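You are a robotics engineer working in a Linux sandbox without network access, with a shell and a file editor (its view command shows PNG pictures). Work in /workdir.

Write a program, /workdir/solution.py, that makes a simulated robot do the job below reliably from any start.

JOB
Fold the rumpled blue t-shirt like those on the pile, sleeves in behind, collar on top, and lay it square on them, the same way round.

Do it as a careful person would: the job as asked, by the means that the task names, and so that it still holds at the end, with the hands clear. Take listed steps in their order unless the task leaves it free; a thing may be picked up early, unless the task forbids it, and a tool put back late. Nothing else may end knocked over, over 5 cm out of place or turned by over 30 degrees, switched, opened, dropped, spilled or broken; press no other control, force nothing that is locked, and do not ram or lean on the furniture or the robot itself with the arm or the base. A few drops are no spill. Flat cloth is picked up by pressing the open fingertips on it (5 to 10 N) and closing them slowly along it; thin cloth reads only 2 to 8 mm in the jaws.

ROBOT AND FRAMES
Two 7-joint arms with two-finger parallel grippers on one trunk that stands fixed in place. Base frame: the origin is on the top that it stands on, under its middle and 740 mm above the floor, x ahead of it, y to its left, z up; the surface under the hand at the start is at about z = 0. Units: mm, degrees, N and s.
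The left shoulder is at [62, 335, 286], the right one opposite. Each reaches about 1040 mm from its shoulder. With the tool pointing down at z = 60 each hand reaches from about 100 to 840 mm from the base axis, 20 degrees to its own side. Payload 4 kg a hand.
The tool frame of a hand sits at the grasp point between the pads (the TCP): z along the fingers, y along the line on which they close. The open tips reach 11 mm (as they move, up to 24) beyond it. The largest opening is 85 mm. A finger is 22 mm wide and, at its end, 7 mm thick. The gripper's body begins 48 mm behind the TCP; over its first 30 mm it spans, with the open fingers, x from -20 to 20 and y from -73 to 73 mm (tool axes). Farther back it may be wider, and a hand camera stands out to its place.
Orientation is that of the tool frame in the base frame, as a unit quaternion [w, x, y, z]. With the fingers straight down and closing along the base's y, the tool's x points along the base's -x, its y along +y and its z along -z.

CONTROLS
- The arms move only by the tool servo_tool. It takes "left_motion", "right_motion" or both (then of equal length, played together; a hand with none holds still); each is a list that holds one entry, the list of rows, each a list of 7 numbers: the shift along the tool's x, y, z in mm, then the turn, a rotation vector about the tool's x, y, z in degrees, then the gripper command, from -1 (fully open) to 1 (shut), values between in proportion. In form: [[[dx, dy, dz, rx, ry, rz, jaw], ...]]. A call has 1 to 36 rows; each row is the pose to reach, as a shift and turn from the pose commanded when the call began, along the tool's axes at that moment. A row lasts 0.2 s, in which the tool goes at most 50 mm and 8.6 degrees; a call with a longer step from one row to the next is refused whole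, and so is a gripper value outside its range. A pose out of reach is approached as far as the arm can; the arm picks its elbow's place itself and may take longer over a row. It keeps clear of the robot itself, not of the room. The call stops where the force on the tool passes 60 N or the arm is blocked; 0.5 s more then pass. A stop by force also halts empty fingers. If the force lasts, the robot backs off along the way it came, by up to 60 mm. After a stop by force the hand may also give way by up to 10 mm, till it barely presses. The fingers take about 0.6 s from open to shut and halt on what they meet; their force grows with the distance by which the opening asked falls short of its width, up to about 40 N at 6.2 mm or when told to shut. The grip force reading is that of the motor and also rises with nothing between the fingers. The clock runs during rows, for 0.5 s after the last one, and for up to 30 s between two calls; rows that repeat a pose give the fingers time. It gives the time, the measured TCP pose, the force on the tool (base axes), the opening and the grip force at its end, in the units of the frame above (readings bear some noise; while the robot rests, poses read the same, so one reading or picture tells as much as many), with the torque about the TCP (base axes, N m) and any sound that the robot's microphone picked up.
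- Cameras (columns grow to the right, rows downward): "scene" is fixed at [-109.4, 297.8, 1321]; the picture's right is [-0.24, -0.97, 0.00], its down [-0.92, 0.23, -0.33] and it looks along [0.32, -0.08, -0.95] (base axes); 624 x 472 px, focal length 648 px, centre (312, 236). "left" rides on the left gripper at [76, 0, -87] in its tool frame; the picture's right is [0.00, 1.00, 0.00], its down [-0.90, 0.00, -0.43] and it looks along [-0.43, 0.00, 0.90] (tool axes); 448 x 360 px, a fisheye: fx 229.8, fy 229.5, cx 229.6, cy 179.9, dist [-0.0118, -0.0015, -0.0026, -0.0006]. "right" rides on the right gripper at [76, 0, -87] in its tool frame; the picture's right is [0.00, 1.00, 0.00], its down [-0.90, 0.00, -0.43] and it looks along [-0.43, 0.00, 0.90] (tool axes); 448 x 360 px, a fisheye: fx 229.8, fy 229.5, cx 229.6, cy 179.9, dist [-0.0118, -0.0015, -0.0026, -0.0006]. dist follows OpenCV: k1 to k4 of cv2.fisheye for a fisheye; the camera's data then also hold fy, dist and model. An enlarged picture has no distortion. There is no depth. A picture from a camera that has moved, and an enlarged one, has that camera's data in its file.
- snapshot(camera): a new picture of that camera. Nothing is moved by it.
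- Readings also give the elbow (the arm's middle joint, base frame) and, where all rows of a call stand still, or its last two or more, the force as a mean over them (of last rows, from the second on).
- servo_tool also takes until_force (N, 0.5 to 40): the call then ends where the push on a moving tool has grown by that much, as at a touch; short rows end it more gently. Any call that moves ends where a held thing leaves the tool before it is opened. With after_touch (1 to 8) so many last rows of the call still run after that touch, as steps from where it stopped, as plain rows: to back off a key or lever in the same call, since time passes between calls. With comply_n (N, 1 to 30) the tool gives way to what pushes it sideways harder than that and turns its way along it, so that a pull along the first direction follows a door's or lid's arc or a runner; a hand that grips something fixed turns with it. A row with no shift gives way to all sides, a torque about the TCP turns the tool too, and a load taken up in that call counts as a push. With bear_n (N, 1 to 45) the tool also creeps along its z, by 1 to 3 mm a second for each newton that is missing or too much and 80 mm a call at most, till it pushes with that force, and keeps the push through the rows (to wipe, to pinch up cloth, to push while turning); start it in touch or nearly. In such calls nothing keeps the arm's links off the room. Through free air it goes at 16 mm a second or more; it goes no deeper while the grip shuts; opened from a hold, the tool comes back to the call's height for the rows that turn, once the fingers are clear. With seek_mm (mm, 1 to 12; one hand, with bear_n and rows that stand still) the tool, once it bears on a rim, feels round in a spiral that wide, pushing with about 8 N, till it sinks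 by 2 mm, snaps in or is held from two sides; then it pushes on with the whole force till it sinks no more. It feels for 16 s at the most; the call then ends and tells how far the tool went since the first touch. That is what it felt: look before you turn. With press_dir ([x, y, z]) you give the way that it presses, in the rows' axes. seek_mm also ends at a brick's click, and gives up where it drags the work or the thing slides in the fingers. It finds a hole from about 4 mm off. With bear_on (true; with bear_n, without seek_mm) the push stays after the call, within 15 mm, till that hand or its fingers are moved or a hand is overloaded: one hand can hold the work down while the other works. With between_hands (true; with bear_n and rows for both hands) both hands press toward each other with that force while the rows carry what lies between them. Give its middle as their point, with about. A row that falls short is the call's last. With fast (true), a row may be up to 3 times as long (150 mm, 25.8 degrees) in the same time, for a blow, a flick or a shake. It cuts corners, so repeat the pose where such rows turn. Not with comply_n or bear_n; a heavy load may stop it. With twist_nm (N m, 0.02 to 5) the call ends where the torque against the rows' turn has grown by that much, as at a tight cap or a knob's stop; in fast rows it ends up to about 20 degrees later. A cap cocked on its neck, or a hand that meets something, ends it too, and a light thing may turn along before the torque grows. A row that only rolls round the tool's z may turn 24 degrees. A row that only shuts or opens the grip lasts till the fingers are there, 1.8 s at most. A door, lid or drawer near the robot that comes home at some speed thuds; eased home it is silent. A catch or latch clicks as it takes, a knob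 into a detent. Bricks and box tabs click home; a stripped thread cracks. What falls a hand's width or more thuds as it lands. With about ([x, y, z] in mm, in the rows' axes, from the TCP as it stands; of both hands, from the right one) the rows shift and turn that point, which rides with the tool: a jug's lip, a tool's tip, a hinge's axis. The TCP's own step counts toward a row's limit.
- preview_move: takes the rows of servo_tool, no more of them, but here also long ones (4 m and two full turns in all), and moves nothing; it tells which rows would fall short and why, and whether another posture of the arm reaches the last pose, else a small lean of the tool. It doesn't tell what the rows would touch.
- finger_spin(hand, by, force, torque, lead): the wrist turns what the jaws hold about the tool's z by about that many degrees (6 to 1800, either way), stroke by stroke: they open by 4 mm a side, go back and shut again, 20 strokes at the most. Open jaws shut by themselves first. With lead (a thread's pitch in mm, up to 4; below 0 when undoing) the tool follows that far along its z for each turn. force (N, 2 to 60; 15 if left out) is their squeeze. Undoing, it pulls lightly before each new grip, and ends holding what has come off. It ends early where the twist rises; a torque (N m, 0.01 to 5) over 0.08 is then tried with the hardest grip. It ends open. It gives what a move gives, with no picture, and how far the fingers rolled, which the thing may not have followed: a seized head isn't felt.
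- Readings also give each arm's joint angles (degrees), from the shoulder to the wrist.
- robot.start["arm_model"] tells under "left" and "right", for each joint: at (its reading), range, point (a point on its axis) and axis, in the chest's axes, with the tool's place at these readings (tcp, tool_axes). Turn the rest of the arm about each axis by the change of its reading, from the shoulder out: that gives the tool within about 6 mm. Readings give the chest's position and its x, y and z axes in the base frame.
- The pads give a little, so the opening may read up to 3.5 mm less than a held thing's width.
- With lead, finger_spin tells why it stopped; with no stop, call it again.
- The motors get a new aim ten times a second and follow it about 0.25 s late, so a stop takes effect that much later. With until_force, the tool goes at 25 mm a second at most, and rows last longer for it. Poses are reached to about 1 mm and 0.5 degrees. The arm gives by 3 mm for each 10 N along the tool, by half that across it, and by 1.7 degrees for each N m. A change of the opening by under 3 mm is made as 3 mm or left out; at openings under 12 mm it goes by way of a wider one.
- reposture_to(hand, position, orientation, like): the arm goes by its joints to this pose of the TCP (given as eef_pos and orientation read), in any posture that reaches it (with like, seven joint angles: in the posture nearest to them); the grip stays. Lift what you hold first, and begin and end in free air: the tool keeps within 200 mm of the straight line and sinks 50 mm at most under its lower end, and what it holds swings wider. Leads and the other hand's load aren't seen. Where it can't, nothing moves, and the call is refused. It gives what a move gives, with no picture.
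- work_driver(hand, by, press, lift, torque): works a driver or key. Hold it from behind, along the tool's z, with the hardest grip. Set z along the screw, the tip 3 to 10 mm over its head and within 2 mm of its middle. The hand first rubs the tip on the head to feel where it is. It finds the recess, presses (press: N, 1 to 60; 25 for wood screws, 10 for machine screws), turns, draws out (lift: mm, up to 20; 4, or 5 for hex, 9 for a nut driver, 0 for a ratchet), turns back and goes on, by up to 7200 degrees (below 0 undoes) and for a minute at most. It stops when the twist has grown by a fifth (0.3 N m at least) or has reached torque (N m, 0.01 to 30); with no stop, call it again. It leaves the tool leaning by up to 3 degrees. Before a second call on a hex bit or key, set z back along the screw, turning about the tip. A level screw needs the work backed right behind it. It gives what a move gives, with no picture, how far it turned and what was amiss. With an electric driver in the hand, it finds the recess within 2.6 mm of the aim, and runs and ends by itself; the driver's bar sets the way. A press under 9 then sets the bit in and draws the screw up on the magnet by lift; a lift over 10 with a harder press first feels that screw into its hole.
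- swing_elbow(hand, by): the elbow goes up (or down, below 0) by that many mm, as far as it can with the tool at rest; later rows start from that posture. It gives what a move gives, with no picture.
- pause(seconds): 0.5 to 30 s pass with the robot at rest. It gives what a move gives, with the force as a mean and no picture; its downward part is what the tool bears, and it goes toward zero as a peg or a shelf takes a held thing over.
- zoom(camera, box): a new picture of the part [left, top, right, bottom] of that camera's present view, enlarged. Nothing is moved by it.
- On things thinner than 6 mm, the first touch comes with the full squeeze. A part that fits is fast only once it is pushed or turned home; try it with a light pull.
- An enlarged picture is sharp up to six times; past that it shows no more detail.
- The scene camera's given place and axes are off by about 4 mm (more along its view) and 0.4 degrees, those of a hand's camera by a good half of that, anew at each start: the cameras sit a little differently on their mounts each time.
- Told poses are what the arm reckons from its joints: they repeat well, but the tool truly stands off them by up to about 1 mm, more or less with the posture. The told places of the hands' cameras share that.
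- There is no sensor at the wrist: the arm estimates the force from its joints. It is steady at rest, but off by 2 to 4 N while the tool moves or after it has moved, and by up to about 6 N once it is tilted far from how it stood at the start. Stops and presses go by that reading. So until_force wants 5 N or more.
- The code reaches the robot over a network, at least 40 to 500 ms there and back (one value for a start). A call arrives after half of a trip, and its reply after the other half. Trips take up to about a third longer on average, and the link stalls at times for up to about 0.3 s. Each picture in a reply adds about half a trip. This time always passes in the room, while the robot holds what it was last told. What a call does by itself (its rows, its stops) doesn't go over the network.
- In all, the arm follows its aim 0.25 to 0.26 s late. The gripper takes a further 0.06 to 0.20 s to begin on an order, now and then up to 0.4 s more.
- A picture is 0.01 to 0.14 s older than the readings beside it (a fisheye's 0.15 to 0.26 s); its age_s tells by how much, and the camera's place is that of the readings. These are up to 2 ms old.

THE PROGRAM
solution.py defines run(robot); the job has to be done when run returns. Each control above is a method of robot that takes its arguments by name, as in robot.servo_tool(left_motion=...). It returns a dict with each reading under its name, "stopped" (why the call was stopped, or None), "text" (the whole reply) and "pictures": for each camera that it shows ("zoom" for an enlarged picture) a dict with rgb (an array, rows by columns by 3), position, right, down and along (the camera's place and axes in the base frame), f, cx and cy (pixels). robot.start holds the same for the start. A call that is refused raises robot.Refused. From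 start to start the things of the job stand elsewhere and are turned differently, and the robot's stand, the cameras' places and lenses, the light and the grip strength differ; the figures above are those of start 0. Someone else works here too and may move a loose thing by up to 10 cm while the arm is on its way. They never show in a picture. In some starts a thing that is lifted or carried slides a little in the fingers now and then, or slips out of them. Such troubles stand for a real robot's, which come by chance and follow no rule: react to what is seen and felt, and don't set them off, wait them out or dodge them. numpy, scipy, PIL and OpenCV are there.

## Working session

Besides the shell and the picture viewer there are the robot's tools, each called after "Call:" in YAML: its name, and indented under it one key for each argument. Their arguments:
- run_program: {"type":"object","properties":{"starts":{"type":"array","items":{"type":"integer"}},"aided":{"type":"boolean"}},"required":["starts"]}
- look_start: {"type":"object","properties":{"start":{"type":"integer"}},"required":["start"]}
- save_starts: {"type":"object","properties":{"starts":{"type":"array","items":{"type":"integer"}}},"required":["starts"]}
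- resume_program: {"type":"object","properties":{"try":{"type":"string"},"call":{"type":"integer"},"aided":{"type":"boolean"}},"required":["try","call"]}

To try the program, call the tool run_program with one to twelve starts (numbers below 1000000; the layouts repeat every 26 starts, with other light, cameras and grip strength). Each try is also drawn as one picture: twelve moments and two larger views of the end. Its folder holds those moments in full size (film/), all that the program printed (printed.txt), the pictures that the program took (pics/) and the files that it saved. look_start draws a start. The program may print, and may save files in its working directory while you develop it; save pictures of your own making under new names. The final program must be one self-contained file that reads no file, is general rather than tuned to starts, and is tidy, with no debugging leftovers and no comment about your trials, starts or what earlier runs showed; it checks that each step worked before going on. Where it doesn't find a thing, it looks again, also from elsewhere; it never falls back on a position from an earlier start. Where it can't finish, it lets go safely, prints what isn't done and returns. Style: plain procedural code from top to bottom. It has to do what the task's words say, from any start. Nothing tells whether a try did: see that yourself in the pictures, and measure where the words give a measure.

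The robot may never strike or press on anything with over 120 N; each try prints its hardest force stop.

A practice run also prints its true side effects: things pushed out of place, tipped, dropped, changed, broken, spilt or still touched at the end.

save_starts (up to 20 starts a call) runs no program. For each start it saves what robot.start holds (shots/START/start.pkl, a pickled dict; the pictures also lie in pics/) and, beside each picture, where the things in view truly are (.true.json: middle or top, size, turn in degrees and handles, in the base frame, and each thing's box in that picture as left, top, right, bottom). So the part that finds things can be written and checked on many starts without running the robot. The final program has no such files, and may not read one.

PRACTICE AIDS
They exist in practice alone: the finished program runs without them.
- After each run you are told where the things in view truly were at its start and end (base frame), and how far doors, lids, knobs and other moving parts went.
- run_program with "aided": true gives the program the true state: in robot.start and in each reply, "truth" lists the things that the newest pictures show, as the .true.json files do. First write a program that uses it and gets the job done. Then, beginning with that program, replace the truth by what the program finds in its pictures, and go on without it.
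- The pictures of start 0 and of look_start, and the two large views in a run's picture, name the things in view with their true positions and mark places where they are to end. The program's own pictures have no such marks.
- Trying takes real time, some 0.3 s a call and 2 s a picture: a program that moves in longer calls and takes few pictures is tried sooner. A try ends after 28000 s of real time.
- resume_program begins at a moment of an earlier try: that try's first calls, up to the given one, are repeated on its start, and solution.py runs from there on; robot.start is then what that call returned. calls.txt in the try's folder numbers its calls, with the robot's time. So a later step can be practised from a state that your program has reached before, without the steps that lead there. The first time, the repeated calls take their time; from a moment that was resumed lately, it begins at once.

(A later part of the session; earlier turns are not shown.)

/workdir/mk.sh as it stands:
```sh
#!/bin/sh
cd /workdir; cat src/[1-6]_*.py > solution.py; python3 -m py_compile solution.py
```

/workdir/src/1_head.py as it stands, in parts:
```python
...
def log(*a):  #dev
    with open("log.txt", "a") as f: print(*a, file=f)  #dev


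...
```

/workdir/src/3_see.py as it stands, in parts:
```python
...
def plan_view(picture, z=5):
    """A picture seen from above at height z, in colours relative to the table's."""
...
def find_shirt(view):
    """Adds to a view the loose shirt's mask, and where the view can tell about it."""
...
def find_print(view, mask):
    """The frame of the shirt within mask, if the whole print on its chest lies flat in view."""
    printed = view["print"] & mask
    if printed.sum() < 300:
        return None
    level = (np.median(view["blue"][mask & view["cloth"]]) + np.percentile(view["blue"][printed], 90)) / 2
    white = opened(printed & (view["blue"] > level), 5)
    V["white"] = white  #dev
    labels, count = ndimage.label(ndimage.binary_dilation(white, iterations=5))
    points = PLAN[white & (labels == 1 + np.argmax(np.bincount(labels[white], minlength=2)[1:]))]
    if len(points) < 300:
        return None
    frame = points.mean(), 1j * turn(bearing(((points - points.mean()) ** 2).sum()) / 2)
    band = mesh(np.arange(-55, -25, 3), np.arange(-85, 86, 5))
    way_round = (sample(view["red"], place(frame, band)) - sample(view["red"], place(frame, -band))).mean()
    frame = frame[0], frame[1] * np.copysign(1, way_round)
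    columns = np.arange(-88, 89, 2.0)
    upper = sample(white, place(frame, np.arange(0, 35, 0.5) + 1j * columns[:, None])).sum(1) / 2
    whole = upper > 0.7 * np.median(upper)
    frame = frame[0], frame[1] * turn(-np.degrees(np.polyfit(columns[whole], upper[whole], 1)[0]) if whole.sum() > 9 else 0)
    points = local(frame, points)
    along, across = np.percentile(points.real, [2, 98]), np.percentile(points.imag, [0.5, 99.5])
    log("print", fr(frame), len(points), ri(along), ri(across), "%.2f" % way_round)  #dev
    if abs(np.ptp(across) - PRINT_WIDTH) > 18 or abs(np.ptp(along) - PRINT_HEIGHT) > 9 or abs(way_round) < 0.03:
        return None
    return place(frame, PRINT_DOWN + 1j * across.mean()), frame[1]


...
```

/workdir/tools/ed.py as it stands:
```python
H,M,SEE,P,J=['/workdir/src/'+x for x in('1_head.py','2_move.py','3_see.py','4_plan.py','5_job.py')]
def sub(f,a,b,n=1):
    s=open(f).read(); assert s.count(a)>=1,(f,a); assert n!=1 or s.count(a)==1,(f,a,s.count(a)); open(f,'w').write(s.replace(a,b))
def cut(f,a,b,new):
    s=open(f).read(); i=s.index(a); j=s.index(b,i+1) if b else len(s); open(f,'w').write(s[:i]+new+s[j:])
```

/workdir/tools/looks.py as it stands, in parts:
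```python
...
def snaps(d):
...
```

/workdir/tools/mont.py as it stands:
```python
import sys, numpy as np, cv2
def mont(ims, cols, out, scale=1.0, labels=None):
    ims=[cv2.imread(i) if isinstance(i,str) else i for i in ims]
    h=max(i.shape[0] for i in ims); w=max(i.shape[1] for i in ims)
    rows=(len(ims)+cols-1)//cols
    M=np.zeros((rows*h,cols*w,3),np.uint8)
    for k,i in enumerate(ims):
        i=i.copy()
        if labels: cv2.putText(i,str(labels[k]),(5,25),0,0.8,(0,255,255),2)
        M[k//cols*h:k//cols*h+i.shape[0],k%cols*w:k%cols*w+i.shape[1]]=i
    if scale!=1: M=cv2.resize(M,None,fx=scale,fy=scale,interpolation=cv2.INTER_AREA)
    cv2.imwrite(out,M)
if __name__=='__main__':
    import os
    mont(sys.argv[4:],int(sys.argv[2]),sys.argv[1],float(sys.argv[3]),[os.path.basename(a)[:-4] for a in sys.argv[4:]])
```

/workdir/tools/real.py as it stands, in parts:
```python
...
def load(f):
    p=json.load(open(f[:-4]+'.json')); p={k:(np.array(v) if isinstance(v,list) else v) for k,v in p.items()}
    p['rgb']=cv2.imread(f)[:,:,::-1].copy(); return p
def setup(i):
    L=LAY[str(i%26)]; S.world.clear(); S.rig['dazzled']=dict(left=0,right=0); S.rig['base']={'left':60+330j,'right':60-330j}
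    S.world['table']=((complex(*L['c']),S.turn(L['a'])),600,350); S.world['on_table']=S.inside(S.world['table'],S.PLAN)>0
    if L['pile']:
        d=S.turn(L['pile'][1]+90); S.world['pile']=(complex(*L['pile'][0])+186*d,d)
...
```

View /workdir/view/a.png

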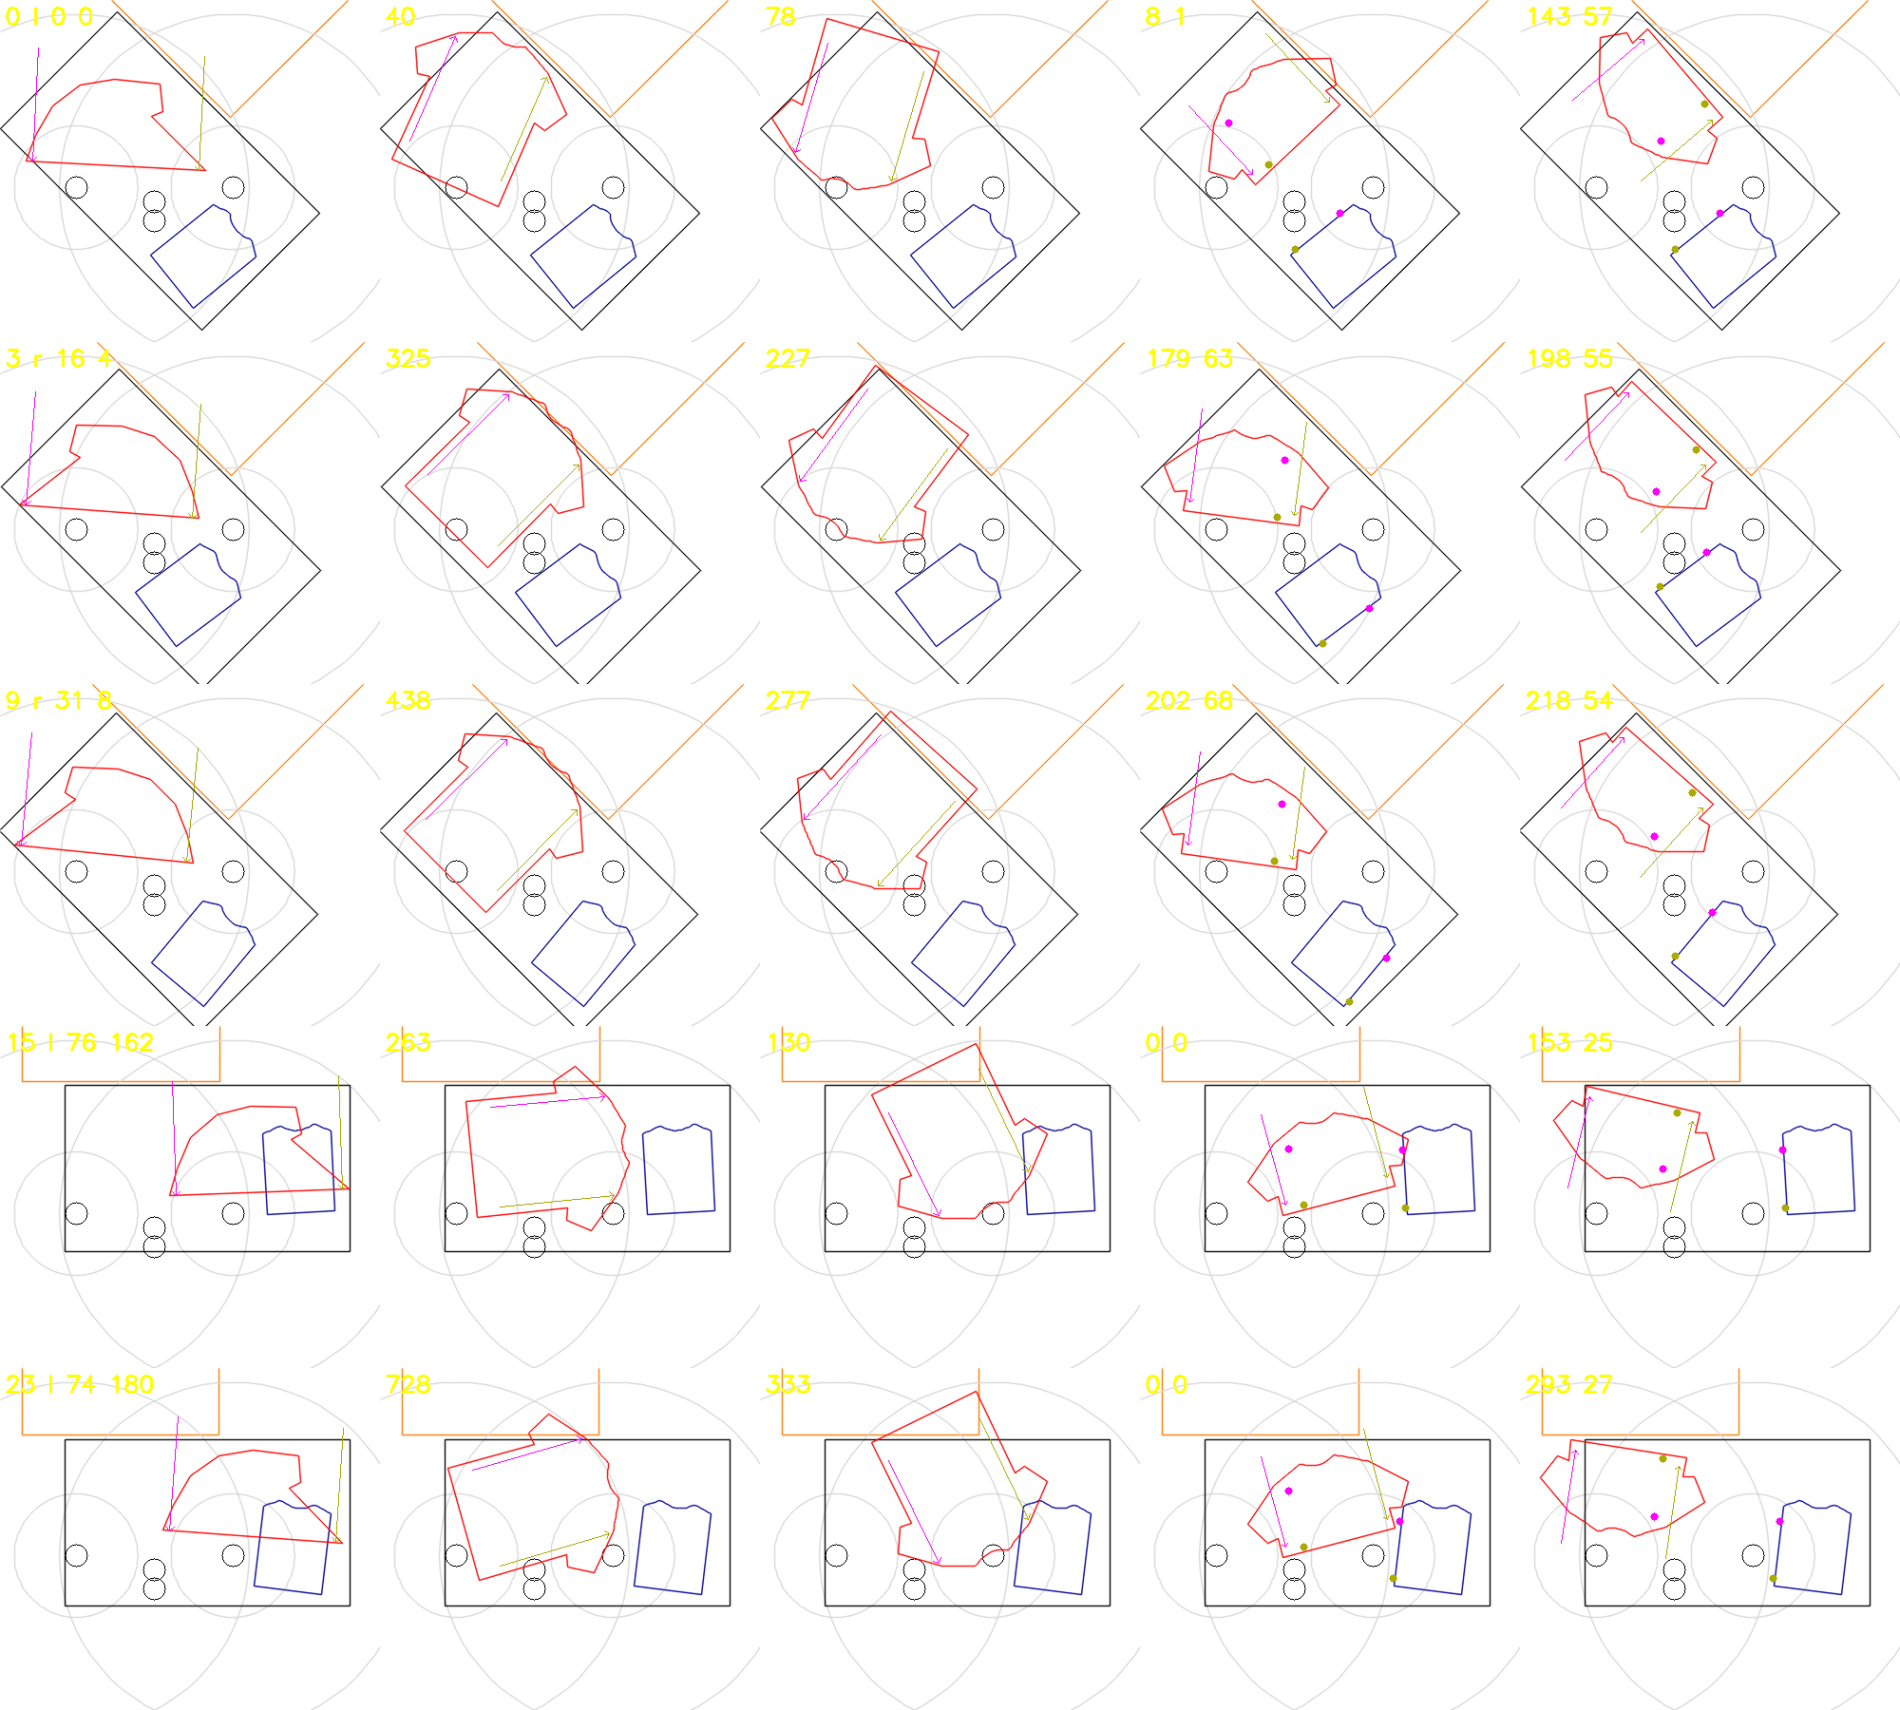

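```bash
cd /workdir; cat tools/prints2.py tools/real.py | head -80; ls runs | tail -30
```

```text
import sys; sys.path[:0]=['/workdir/tools']
from looks import *
ims=[];lab=[]
for f,i in json.load(open('/workdir/tools/prints.json')):
    setup(i); p=load(f); v=S.find_shirt(S.plan_view(p)); OUT.clear()
    y,_=S.find_yoke(v); fr=S.find_print(v,v["shirt"])
    print(i,[o for o in OUT if o.startswith('print')], y and fr and (S.ri(S.local(y,fr[0])),round(S.bearing(fr[1]/y[1]),1)), 'yoke' if y else '', 'print' if fr else '')
    c=S.PLAN[v['print']&v['shirt']].mean(); w=(y or fr or (0,1))[1]
    g=c+w*(-np.arange(-70,70,.7)[:,None]+1j*np.arange(-140,140,.7)*-1)
    cc,r,_=S.pixels(p,g,5); im=cv2.remap(p['rgb'],cc,r,cv2.INTER_CUBIC)[:,:,::-1].copy()
    m=cv2.cvtColor((S.sample(S.V['white'],g)*255).astype(np.uint8),cv2.COLOR_GRAY2BGR) if 'white' in S.V else im
    ims.append(np.vstack([im,m])); lab.append(i)
mont(ims,4,'/workdir/view/a.png',1,lab)
# run the program's perception on saved pictures
import sys,json,glob,os,numpy as np,cv2
sys.path[:0]=['/workdir/tools','/workdir']
import solution as S
from mont import mont
LAY=json.load(open('/workdir/tools/layouts.json')); LAY['10']['c']=[290,-180]
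for i,p in json.load(open('/workdir/tools/piles.json')).items(): LAY[i]['pile']=p
OUT=[]
S.log=lambda *a: OUT.append(' '.join(map(str,a)))
def load(f):
    p=json.load(open(f[:-4]+'.json')); p={k:(np.array(v) if isinstance(v,list) else v) for k,v in p.items()}
    p['rgb']=cv2.imread(f)[:,:,::-1].copy(); return p
def setup(i):
    L=LAY[str(i%26)]; S.world.clear(); S.rig['dazzled']=dict(left=0,right=0); S.rig['base']={'left':60+330j,'right':60-330j}
    S.world['table']=((complex(*L['c']),S.turn(L['a'])),600,350); S.world['on_table']=S.inside(S.world['table'],S.PLAN)>0
    if L['pile']:
        d=S.turn(L['pile'][1]+90); S.world['pile']=(complex(*L['pile'][0])+186*d,d)
def planrgb(p,z=5):
    c,r,seen=S.pixels(p,S.PLAN,z); im=cv2.remap(p['rgb'],c,r,cv2.INTER_LINEAR)[:,:,::-1].copy(); im[~seen]//=3; return im
def px(pts):
    q=(np.asarray(pts)-S.CORNER)/S.CELL; return np.int32(np.stack([q.imag,q.real],-1)*16)
def line(im,pts,col,closed=False): cv2.polylines(im,[px(pts)],closed,col,1,cv2.LINE_AA,4)
def crop(im,c,h=170):
    q=(c-S.CORNER)/S.CELL; return cv2.getRectSubPix(im,(2*h,2*h),(q.imag,q.real))[::-1,::-1].copy()
def outline(im,m,col):
    cs,_=cv2.findContours(m.astype(np.uint8),cv2.RETR_LIST,cv2.CHAIN_APPROX_NONE); cv2.drawContours(im,cs,-1,col,1)
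if __name__=='__main__':
    ims=[];lab=[]
    for f in sys.argv[1:]:
        i=int(f.split('start')[1].split('/')[0]); setup(i); p=load(f); v=S.find_shirt(S.plan_view(p)); im=planrgb(p); OUT.clear()
        outline(im,v['shirt'],(0,255,0)); outline(im,v['print'],(0,0,255))
        ok=S.find_yoke(v)[0]; fr,ed=S.V['last']
        for e in ed: line(im,e,(0,255,255))
        print(i,OUT,ok is not None,fr and S.face_up(v,fr),fr and S.lengths(v,fr))
        ims.append(crop(im,S.PLAN[v['shirt']].mean())); lab.append(i)
    mont([cv2.resize(i,None,fx=1,fy=1,interpolation=cv2.INTER_CUBIC) for i in ims],4,'/workdir/view/a.png',1.0,lab)
009_start7
009_start8
010_start0
010_start14
010_start15
010_start21
010_start23
010_start24
010_start3
010_start5
010_start9
011_start1
011_start10
011_start12
011_start13
011_start16
011_start17
011_start18
011_start2
011_start20
011_start6
011_start7
011_start8
012_start0
012_start14
012_start21
012_start24
012_start3
012_start4
012_start9
```

```bash
cd /workdir; cat tools/looks.py; cat tools/prints.json | head -c 1500; echo; grep -H -B3 "^print\|^expected" runs/011_start{8,20,13,16,1}/log.txt | cut -c1-170 | grep -v " t " | head -60; ls runs/011_start8/pics | head -50
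```

```text
# plan views of the pictures on which a yoke search was made: looks.py RUN which starts...
import sys; sys.path[:0]=['/workdir/tools']
from real import *
import re
def snaps(d):
    # (file, following log lines) for each hand picture
    L=open(d+'/log.txt').read().split('\n'); fs={c:sorted(glob.glob(d+f'/pics/*_{c}.png'))[1:] for c in('left','right','scene')}; k={c:0 for c in fs}; out=[]
    for j,l in enumerate(L):
        m=re.match(r'\s+\d+ snap (\w+)',l)
        if m:
            c=m.group(1); nxt=[x for x in L[j+1:j+3] if not x.startswith(' ')]
            if k[c]<len(fs[c]): out.append((fs[c][k[c]],c,nxt[0] if nxt else ''))
            k[c]+=1
    return out
def draw(f,i,half=200,z=5,c=None):
    setup(i); p=load(f); v=S.find_shirt(S.plan_view(p)); im=planrgb(p,z)
    for b in (0,60+330j,60-330j): line(im,b+45*S.turn(np.arange(0,360,20)),(255,255,0),True)
    return crop(im,c if c is not None else S.PLAN[v['shirt']].mean() if v['shirt'].any() else 300-200j,half)
if __name__=='__main__':
    ims=[];lab=[]
    for i in sys.argv[3:]:
        ys=[s for s in snaps(f'/workdir/runs/{sys.argv[1]}_start{i}') if s[2].startswith('yoke') and s[1]!='scene']
        for k in map(int,sys.argv[2].split(',')):
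            if k<len(ys): ims.append(draw(ys[k][0],int(i))); lab.append(f'{i}.{k}')
    mont(ims,4 if len(ims)<=12 else 6,'/workdir/view/a.png',1.0 if len(ims)<=12 else 0.75,lab)
[["/workdir/runs/007_start2/pics/038_right.png", 2], ["/workdir/runs/007_start28/pics/040_right.png", 28], ["/workdir/runs/007_start30/pics/039_right.png", 30], ["/workdir/runs/007_start36/pics/040_right.png", 36], ["/workdir/runs/007_start4/pics/040_right.png", 4], ["/workdir/runs/007_start43/pics/032_right.png", 43], ["/workdir/runs/007_start54/pics/037_right.png", 54], ["/workdir/runs/007_start69/pics/038_right.png", 69], ["/workdir/runs/008_start17/pics/043_right.png", 17], ["/workdir/runs/008_start17/pics/052_left.png", 17], ["/workdir/runs/008_start22/pics/038_left.png", 22], ["/workdir/runs/008_start4/pics/059_left.png", 4]]
runs/011_start8/log.txt-  44 snap scene
runs/011_start8/log.txt-yoke [113,20]@-153.3 miss 12.3 next 12.4 filled 1.00 dip 2 chord 135 [[-48,-124],[3,142]] [-113,176]
runs/011_start8/log.txt:print [284,-92]@-153.0 1256 [-44,23] [-97,94] -0.25
runs/011_start8/log.txt:expected flat [128,-196]@-152.0 None None
--
runs/011_start8/log.txt-  58 snap right
runs/011_start8/log.txt:print [363,-97]@93.5 588 [-21,19] [-48,55] 0.16
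--
runs/011_start8/log.txt-  59 snap scene
runs/011_start8/log.txt-yoke [432,71]@70.2 miss 7.4 next 10.9 filled 1.00 dip 8 chord 125 [[-7,-137],[-44,121]] [-189,3]
runs/011_start8/log.txt:print [363,-97]@93.5 588 [-21,19] [-48,55] 0.16
--
runs/011_start20/log.txt-  45 snap right
runs/011_start20/log.txt:print [329,-144]@-132.4 1298 [-41,24] [-97,86] -0.20
--
runs/011_start20/log.txt-yoke [221,-224]@-116.8 miss 9.6 next 13.2 filled 1.00 dip 14 chord 151 [[-50,-132],[20,148]] [-132,60]
runs/011_start20/log.txt:print [328,-141]@-133.1 1352 [-43,24] [-99,97] -0.21
runs/011_start20/log.txt:expected flat [196,-254]@-134.5 None None
--
runs/011_start20/log.txt-  63 snap right
runs/011_start20/log.txt:print [237,-231]@-143.0 1173 [-43,24] [-85,94] -0.09
--
runs/011_start13/log.txt-  45 snap scene
runs/011_start13/log.txt-yoke [219,-127]@-127.1 miss 11.0 next 13.3 filled 1.00 dip 8 chord 106 [[-28,-122],[2,128]] [-133,78]
runs/011_start13/log.txt:print [352,-78]@-138.1 1192 [-20,19] [-103,97] -0.26
runs/011_start13/log.txt:expected flat [212,-198]@-137.0 None ('[-9,1]', np.float64(-1.1))
--
runs/011_start13/log.txt-  55 snap right
runs/011_start13/log.txt:print [346,-11]@121.5 1384 [-28,22] [-111,93] 0.26
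--
runs/011_start13/log.txt-  56 snap scene
runs/011_start13/log.txt-yoke [263,149]@118.8 miss 1.9 next 9.0 filled 1.00 dip 18 chord 147 [[-25,-143],[-30,138]] [-190,-3]
runs/011_start13/log.txt:print [346,-11]@121.5 1384 [-28,22] [-111,93] 0.26
runs/011_start13/log.txt:expected doubled [276,134]@122.5 ('[20,3]', np.float64(-3.7)) None
--
runs/011_start16/log.txt-yoke [632,-45]@2.9 miss 11.8 next 12.0 filled 1.00 dip 0 chord 129 [[-63,-104],[-47,123]] [-305,15]
runs/011_start16/log.txt:print [316,-55]@-141.8 1117 [-19,19] [-99,93] -0.23
runs/011_start16/log.txt:expected flat [178,-186]@-142.0 None ('[-14,-20]', np.float64(0.2))
--
runs/011_start16/log.txt-yoke [277,132]@121.9 miss 1.2 next 9.9 filled 1.00 dip 18 chord 146 [[-28,-141],[-30,140]] [-186,5]
runs/011_start16/log.txt:print [362,-22]@121.4 1253 [-26,21] [-103,96] 0.24
runs/011_start16/log.txt:expected doubled [294,104]@121.5 ('[32,0]', np.float64(0.4)) None
--
runs/011_start1/log.txt-  45 snap scene
runs/011_start1/log.txt-yoke [627,-45]@2.3 miss 12.6 next 13.2 filled 1.00 dip 0 chord 119 [[-62,-100],[-46,118]] [-343,4]
runs/011_start1/log.txt:print [272,-62]@-140.8 1115 [-22,19] [-93,92] -0.24
runs/011_start1/log.txt:expected flat [138,-162]@-148.5 None ('[7,8]', np.float64(7.7))
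--
runs/011_start1/log.txt-  52 snap scene
runs/011_start1/log.txt-  54 snap right
runs/011_start1/log.txt:print [381,-34]@-118.2 1297 [-22,21] [-99,97] -0.24
--
runs/011_start1/log.txt-yoke [295,-184]@-122.8 miss 8.7 next 12.3 filled 1.00 dip 7 chord 113 [[-65,-91],[-32,122]] [-187,-8]
runs/011_start1/log.txt:print [381,-34]@-118.2 1297 [-22,21] [-99,97] -0.24
runs/011_start1/log.txt:expected opened [284,-156]@-119.5 None ('[22,27]', np.float64(1.3))
000_left.json
000_left.png
000_right.json
000_right.png
000_scene.json
000_scene.png
006_left.json
006_left.png
007_right.json
007_right.png
009_left.json
009_left.png
010_right.json
010_right.png
013_left.json
013_left.png
014_right.json
014_right.png
016_right.json
016_right.png
019_left.json
019_left.png
020_scene.json
020_scene.png
027_left.json
027_left.png
033_right.json
033_right.png
040_scene.json
040_scene.png
044_right.json
044_right.png
045_scene.json
045_scene.png
055_scene.json
055_scene.png
059_right.json
059_right.png
060_scene.json
060_scene.png
068_right.json
068_right.png
074_scene.json
074_scene.png
078_right.json
078_right.png
079_scene.json
079_scene.png
087_scene.json
087_scene.png
```

```bash
cd /workdir; python3 - <<'E'
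import sys; sys.path.insert(0,'tools')
from looks import *
L=json.load(open('tools/prints.json'))
L=L[:12]
for i in (1,2,6,7,8,10,12,13,16,17,18,20):
    d=f'/workdir/runs/011_start{i}'
    T=open(d+'/log.txt').read().split('\n')
    for j,l in enumerate(T):
        m=re.match(r'\s+(\d+) snap (left|right)',l)
        if m and any(x.startswith('print') for x in T[j+1:j+4]) and not any(x.startswith('final') for x in T[j+1:j+5]):
            f=f'{d}/pics/{int(m.group(1))+1:03d}_{m.group(2)}.png'
            if os.path.exists(f): L.append([f,i])
            else: print('missing',f)
json.dump(L,open('tools/prints.json','w')); print(len(L))
E
sed -i 's/mont(ims,4,/mont(ims,8,/; s#view/a.png.,1,#view/a.png'"'"',0.6,#' tools/prints2.py; python3 tools/prints2.py
```

```text
missing /workdir/runs/011_start1/pics/055_right.png
missing /workdir/runs/011_start2/pics/043_right.png
missing /workdir/runs/011_start2/pics/055_left.png
missing /workdir/runs/011_start6/pics/060_left.png
missing /workdir/runs/011_start10/pics/042_right.png
missing /workdir/runs/011_start13/pics/056_right.png
missing /workdir/runs/011_start20/pics/064_right.png
15
2 ['print [454,-264]@141.3 1059 [-18,18] [-100,94] 0.26'] ('[10,3]', np.float64(0.6)) yoke print
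28 ['print [416,-262]@141.9 959 [-17,16] [-105,94] 0.17'] ('[11,2]', np.float64(1.1)) yoke print
30 ['print [466,-501]@44.1 900 [-17,16] [-91,106] 0.00'] None yoke 
36 ['print [434,-274]@139.1 975 [-18,18] [-98,89] 0.22'] ('[7,-1]', np.float64(2.8)) yoke print
4 ['print [432,-288]@141.1 935 [-18,17] [-103,92] 0.16'] ('[21,21]', np.float64(3.4)) yoke print
43 ['print [420,-319]@136.7 1036 [-18,18] [-100,94] 0.31'] ('[4,2]', np.float64(1.7)) yoke print
54 ['print [427,-290]@140.1 1070 [-19,18] [-100,95] 0.27'] ('[11,2]', np.float64(-0.4)) yoke print
69 ['print [486,-530]@42.8 541 [-16,11] [-80,110] 0.00'] None yoke 
17 ['print [517,-163]@120.3 894 [-16,15] [-110,97] 0.06'] ('[19,5]', np.float64(1.5)) yoke print
17 ['print [362,-163]@118.8 1047 [-19,18] [-99,97] 0.27'] None  print
22 ['print [456,79]@-139.9 831 [-22,17] [-83,69] -0.50'] None  
4 ['print [364,-683]@19.4 990 [-29,21] [-95,148] 0.37'] None  
8 ['print [280,-94]@-152.9 1013 [-18,18] [-95,93] -0.31'] None  print
17 [] None yoke /workdir/tools/prints2.py:8: RuntimeWarning: Mean of empty slice.
  c=S.PLAN[v['print']&v['shirt']].mean(); w=(y or fr or (0,1))[1]
numpy/_core/_methods.py:144: RuntimeWarning: invalid value encountered in scalar divide
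  ret = ret.dtype.type(ret / rcount)
/workdir/solution.py:453: RuntimeWarning: invalid value encountered in cast
  return image[np.clip(np.rint(index.real), 0, CELLS - 1).astype(int), np.clip(np.rint(index.imag), 0, CELLS - 1).astype(int)]
Traceback (most recent call last):
  File "/workdir/tools/prints2.py", line 11, in <module>
    m=cv2.cvtColor((S.sample(S.V['white'],g)*255).astype(np.uint8),cv2.COLOR_GRAY2BGR) if 'white' in S.V else im
                    ~~~~~~~~^^^^^^^^^^^^^^^^
  File "/workdir/solution.py", line 453, in sample
    return image[np.clip(np.rint(index.real), 0, CELLS - 1).astype(int), np.clip(np.rint(index.imag), 0, CELLS - 1).astype(int)]
           ~~~~~^^^^^^^^^^^^^^^^^^^^^^^^^^^^^^^^^^^^^^^^^^^^^^^^^^^^^^^^^^^^^^^^^^^^^^^^^^^^^^^^^^^^^^^^^^^^^^^^^^^^^^^^^^^^^^^^
IndexError: index -9223372036854775808 is out of bounds for axis 0 with size 640
```

View /workdir/view/a.png

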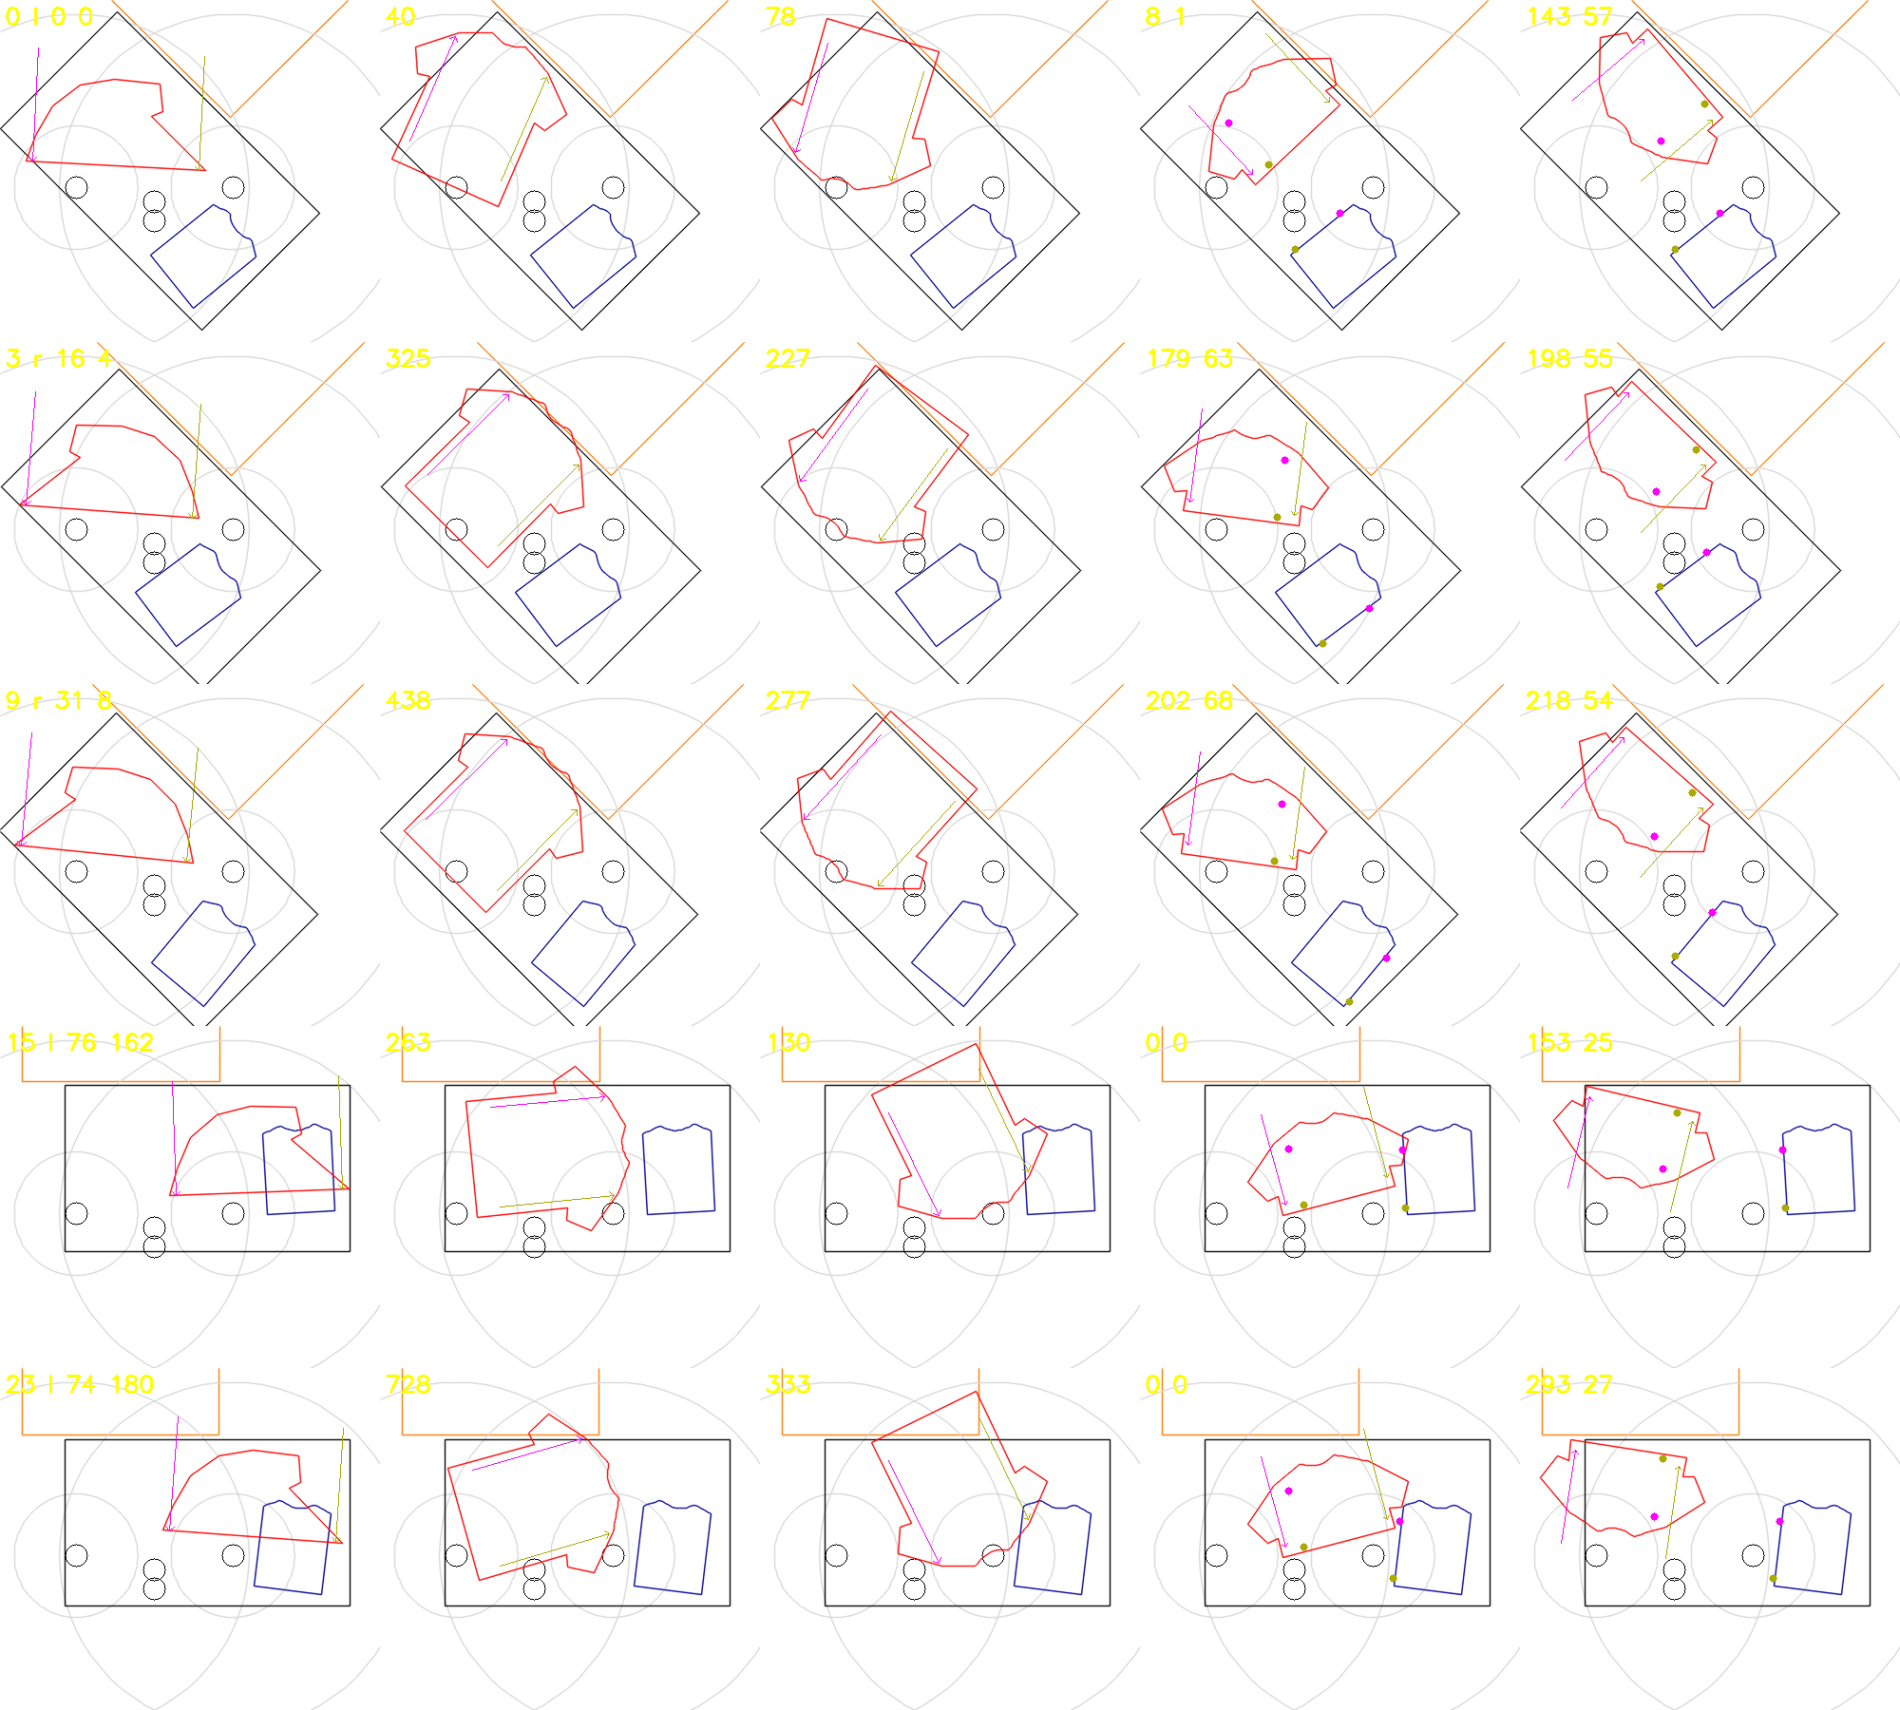

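```bash
cd /workdir; python3 - <<'E'
import sys; sys.path.insert(0,'tools')
from looks import *
L=json.load(open('tools/prints.json'))[:12]
L=[l for l in L if l[1] in (2,30,69,17)]
for i in (1,2,6,7,8,10,12,13,16,17,18,20):
    for f,c,n in snaps(f'/workdir/runs/011_start{i}'):
        if c=='scene' or int(os.path.basename(f)[:3])<35: continue
        setup(i); v=S.find_shirt(S.plan_view(load(f)))
        if (v['print']&v['shirt']).sum()>500: L.append([f,i])
json.dump(L,open('tools/prints.json','w')); print(len(L))
E
sed -i "s/lab.append(i)/lab.append(f'{i}.{os.path.basename(f)[:3]}')/; s/print(i,\[o/print(i,os.path.basename(f)[:3],[o/" tools/prints2.py; python3 tools/prints2.py
```

```text
33
2 038 ['print [454,-264]@141.3 1059 [-18,18] [-100,94] 0.26'] ('[10,3]', np.float64(0.6)) yoke print
30 039 ['print [466,-501]@44.1 900 [-17,16] [-91,106] 0.00'] None yoke 
69 038 ['print [486,-530]@42.8 541 [-16,11] [-80,110] 0.00'] None yoke 
17 043 ['print [517,-163]@120.3 894 [-16,15] [-110,97] 0.06'] ('[19,5]', np.float64(1.5)) yoke print
17 052 ['print [362,-163]@118.8 1047 [-19,18] [-99,97] 0.27'] None  print
1 059 ['print [272,-63]@-140.9 979 [-18,17] [-93,91] -0.25'] None  print
1 072 ['print [380,-35]@-118.0 1138 [-19,19] [-99,97] -0.25'] None  print
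2 056 ['print [256,-351]@172.9 886 [-17,17] [-95,94] 0.28'] None  print
2 069 ['print [382,-178]@115.2 1040 [-18,17] [-100,100] 0.27'] None  print
2 075 ['print [381,-179]@115.0 1037 [-18,17] [-100,99] 0.26'] None  print
6 062 ['print [288,-89]@-142.5 1061 [-18,17] [-99,96] -0.22'] None  print
6 078 ['print [346,-25]@-107.4 1034 [-21,21] [-100,89] -0.28'] None  print
7 060 ['print [339,-96]@-137.6 1025 [-18,17] [-100,94] -0.28'] None  print
8 059 ['print [280,-94]@-152.9 1013 [-18,18] [-95,93] -0.31'] None  print
8 078 ['print [363,-96]@93.7 508 [-18,17] [-48,55] 0.16'] None yoke 
10 054 ['print [275,-317]@-179.2 960 [-17,16] [-99,93] -0.23'] None  print
10 069 ['print [394,-178]@113.5 1087 [-18,18] [-101,100] 0.27'] None  print
10 071 ['print [397,-178]@113.6 1102 [-18,18] [-102,98] 0.29'] None  print
10 075 ['print [397,-178]@113.6 1096 [-18,18] [-102,98] 0.29'] None  print
13 060 ['print [351,-78]@-138.2 1104 [-18,18] [-103,97] -0.27'] None  print
13 074 ['print [347,-8]@120.9 1100 [-19,18] [-108,95] 0.30'] ('[-2,3]', np.float64(2.1)) yoke print
16 062 ['print [315,-55]@-141.8 1037 [-18,18] [-97,93] -0.23'] None  print
16 076 ['print [361,-19]@120.9 1049 [-19,18] [-101,97] 0.26'] ('[3,2]', np.float64(-0.7)) yoke print
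17 055 ['print [263,-367]@173.3 933 [-17,17] [-96,100] 0.26'] ('[-1,2]', np.float64(4.6)) yoke print
17 068 ['print [384,-172]@117.4 1070 [-18,18] [-101,98] 0.28'] ('[-4,-7]', np.float64(1.7)) yoke print
17 074 ['print [385,-171]@117.4 1057 [-18,18] [-101,99] 0.29'] ('[-32,-139]', np.float64(-21.5)) yoke print
18 037 ['print [312,-282]@-23.8 856 [-41,51] [-70,87] -0.16'] None  
18 038 ['print [300,-261]@6.9 1216 [-37,64] [-77,83] 0.14'] None  
18 041 ['print [354,-280]@-27.6 640 [-29,18] [-69,69] -0.03'] None  
18 042 ['print [239,-100]@6.6 424 [-40,34] [-61,69] 0.08'] None  
20 061 ['print [320,-144]@-132.3 933 [-18,17] [-90,91] -0.28'] None  print
20 063 ['print [321,-142]@-133.1 997 [-18,17] [-94,99] -0.29'] None  print
20 084 ['print [228,-228]@-142.7 845 [-21,18] [-77,95] -0.07'] None  
```

View /workdir/view/a.png

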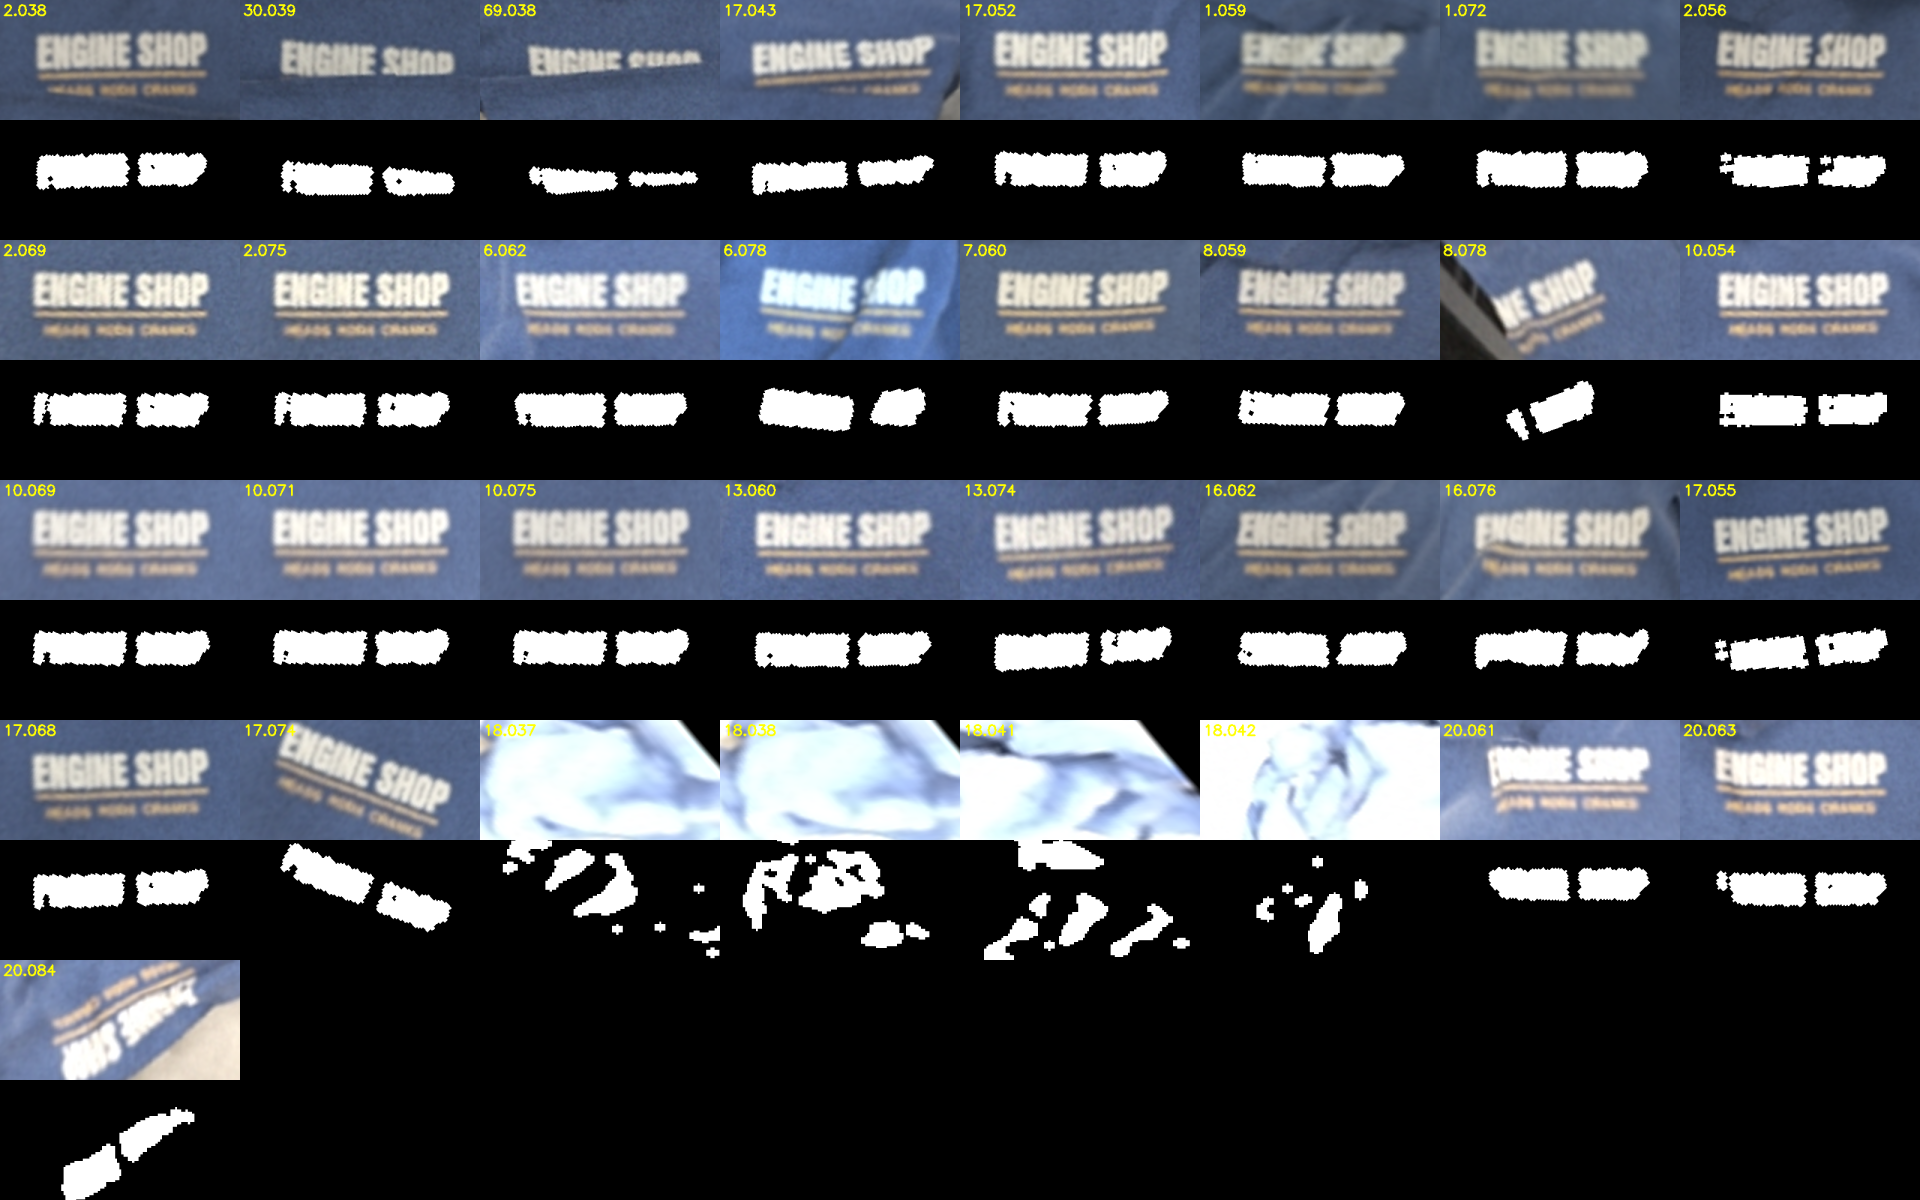

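```bash
cd /workdir; python3 - <<'E'
import sys; sys.path.insert(0,'tools')
from ed import *
sub(SEE,"""    printed = view["print"] & mask
    if printed.sum() < 300:""","""    printed = view["print"] & ndimage.binary_dilation(mask, iterations=14)
    if printed.sum() < 300:""")
E
./mk.sh; python3 tools/prints2.py | awk '{print $1,$2,$NF}' | tr '\n' ';'; time OMP_NUM_THREADS=1 IDEAL=1 timeout 560 python3 tools/mock.py 1 6 0 21 5 2
```

```text
2 038 print;30 039 yoke;69 038 yoke;17 043 print;17 052 print;1 059 print;1 072 print;2 056 print;2 069 print;2 075 print;6 062 print;6 078 print;7 060 print;8 059 print;8 078 yoke;10 054 print;10 069 print;10 071 print;10 075 print;13 060 print;13 074 print;16 062 print;16 076 print;17 055 print;17 068 print;17 074 print;18 037 None;18 038 None;18 041 None;18 042 None;20 061 print;20 063 print;20 084 None;1 t=1442.6 real=189 along 325 320 across 161 488 spread 14 flat 9 L1 7 L2 0 trouble 0 {'cloth on bench': -219, 'off table': -100, 'overstretch': 26, 'bench left': 2, 'ik right': -45}
6 t=1589.8 real=209 along -98 267 across -246 125 spread 13 flat 10 L1 7 L2 1 trouble 2 {'cloth on bench': -244, 'off table': -100, 'mast left': 61, 'bench left': -33}
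0 t=1354.7 real=179 along 137 118 across 485 897 spread 10 flat 10 L1 10 L2 1 trouble 0 {'cloth on bench': -178, 'off table': -100, 'bench right': -7, 'overstretch': 31, 'arms': 103}
21 t=1604.8 real=205 along -243 -126 across 402 744 spread 10 flat 10 L1 10 L2 4 trouble 0 {'off table': -100, 'bench right': 8, 'mast left': 15}
5 t=1516.0 real=187 along 52 255 across 221 565 spread 13 flat 9 L1 8 L2 0 trouble 0 {'off table': -100, 'cloth on bench': -123, 'bench left': -7, 'arms': 80, 'mast right': 68}
real	9m20.010s
user	0m0.279s
sys	0m0.050s
```

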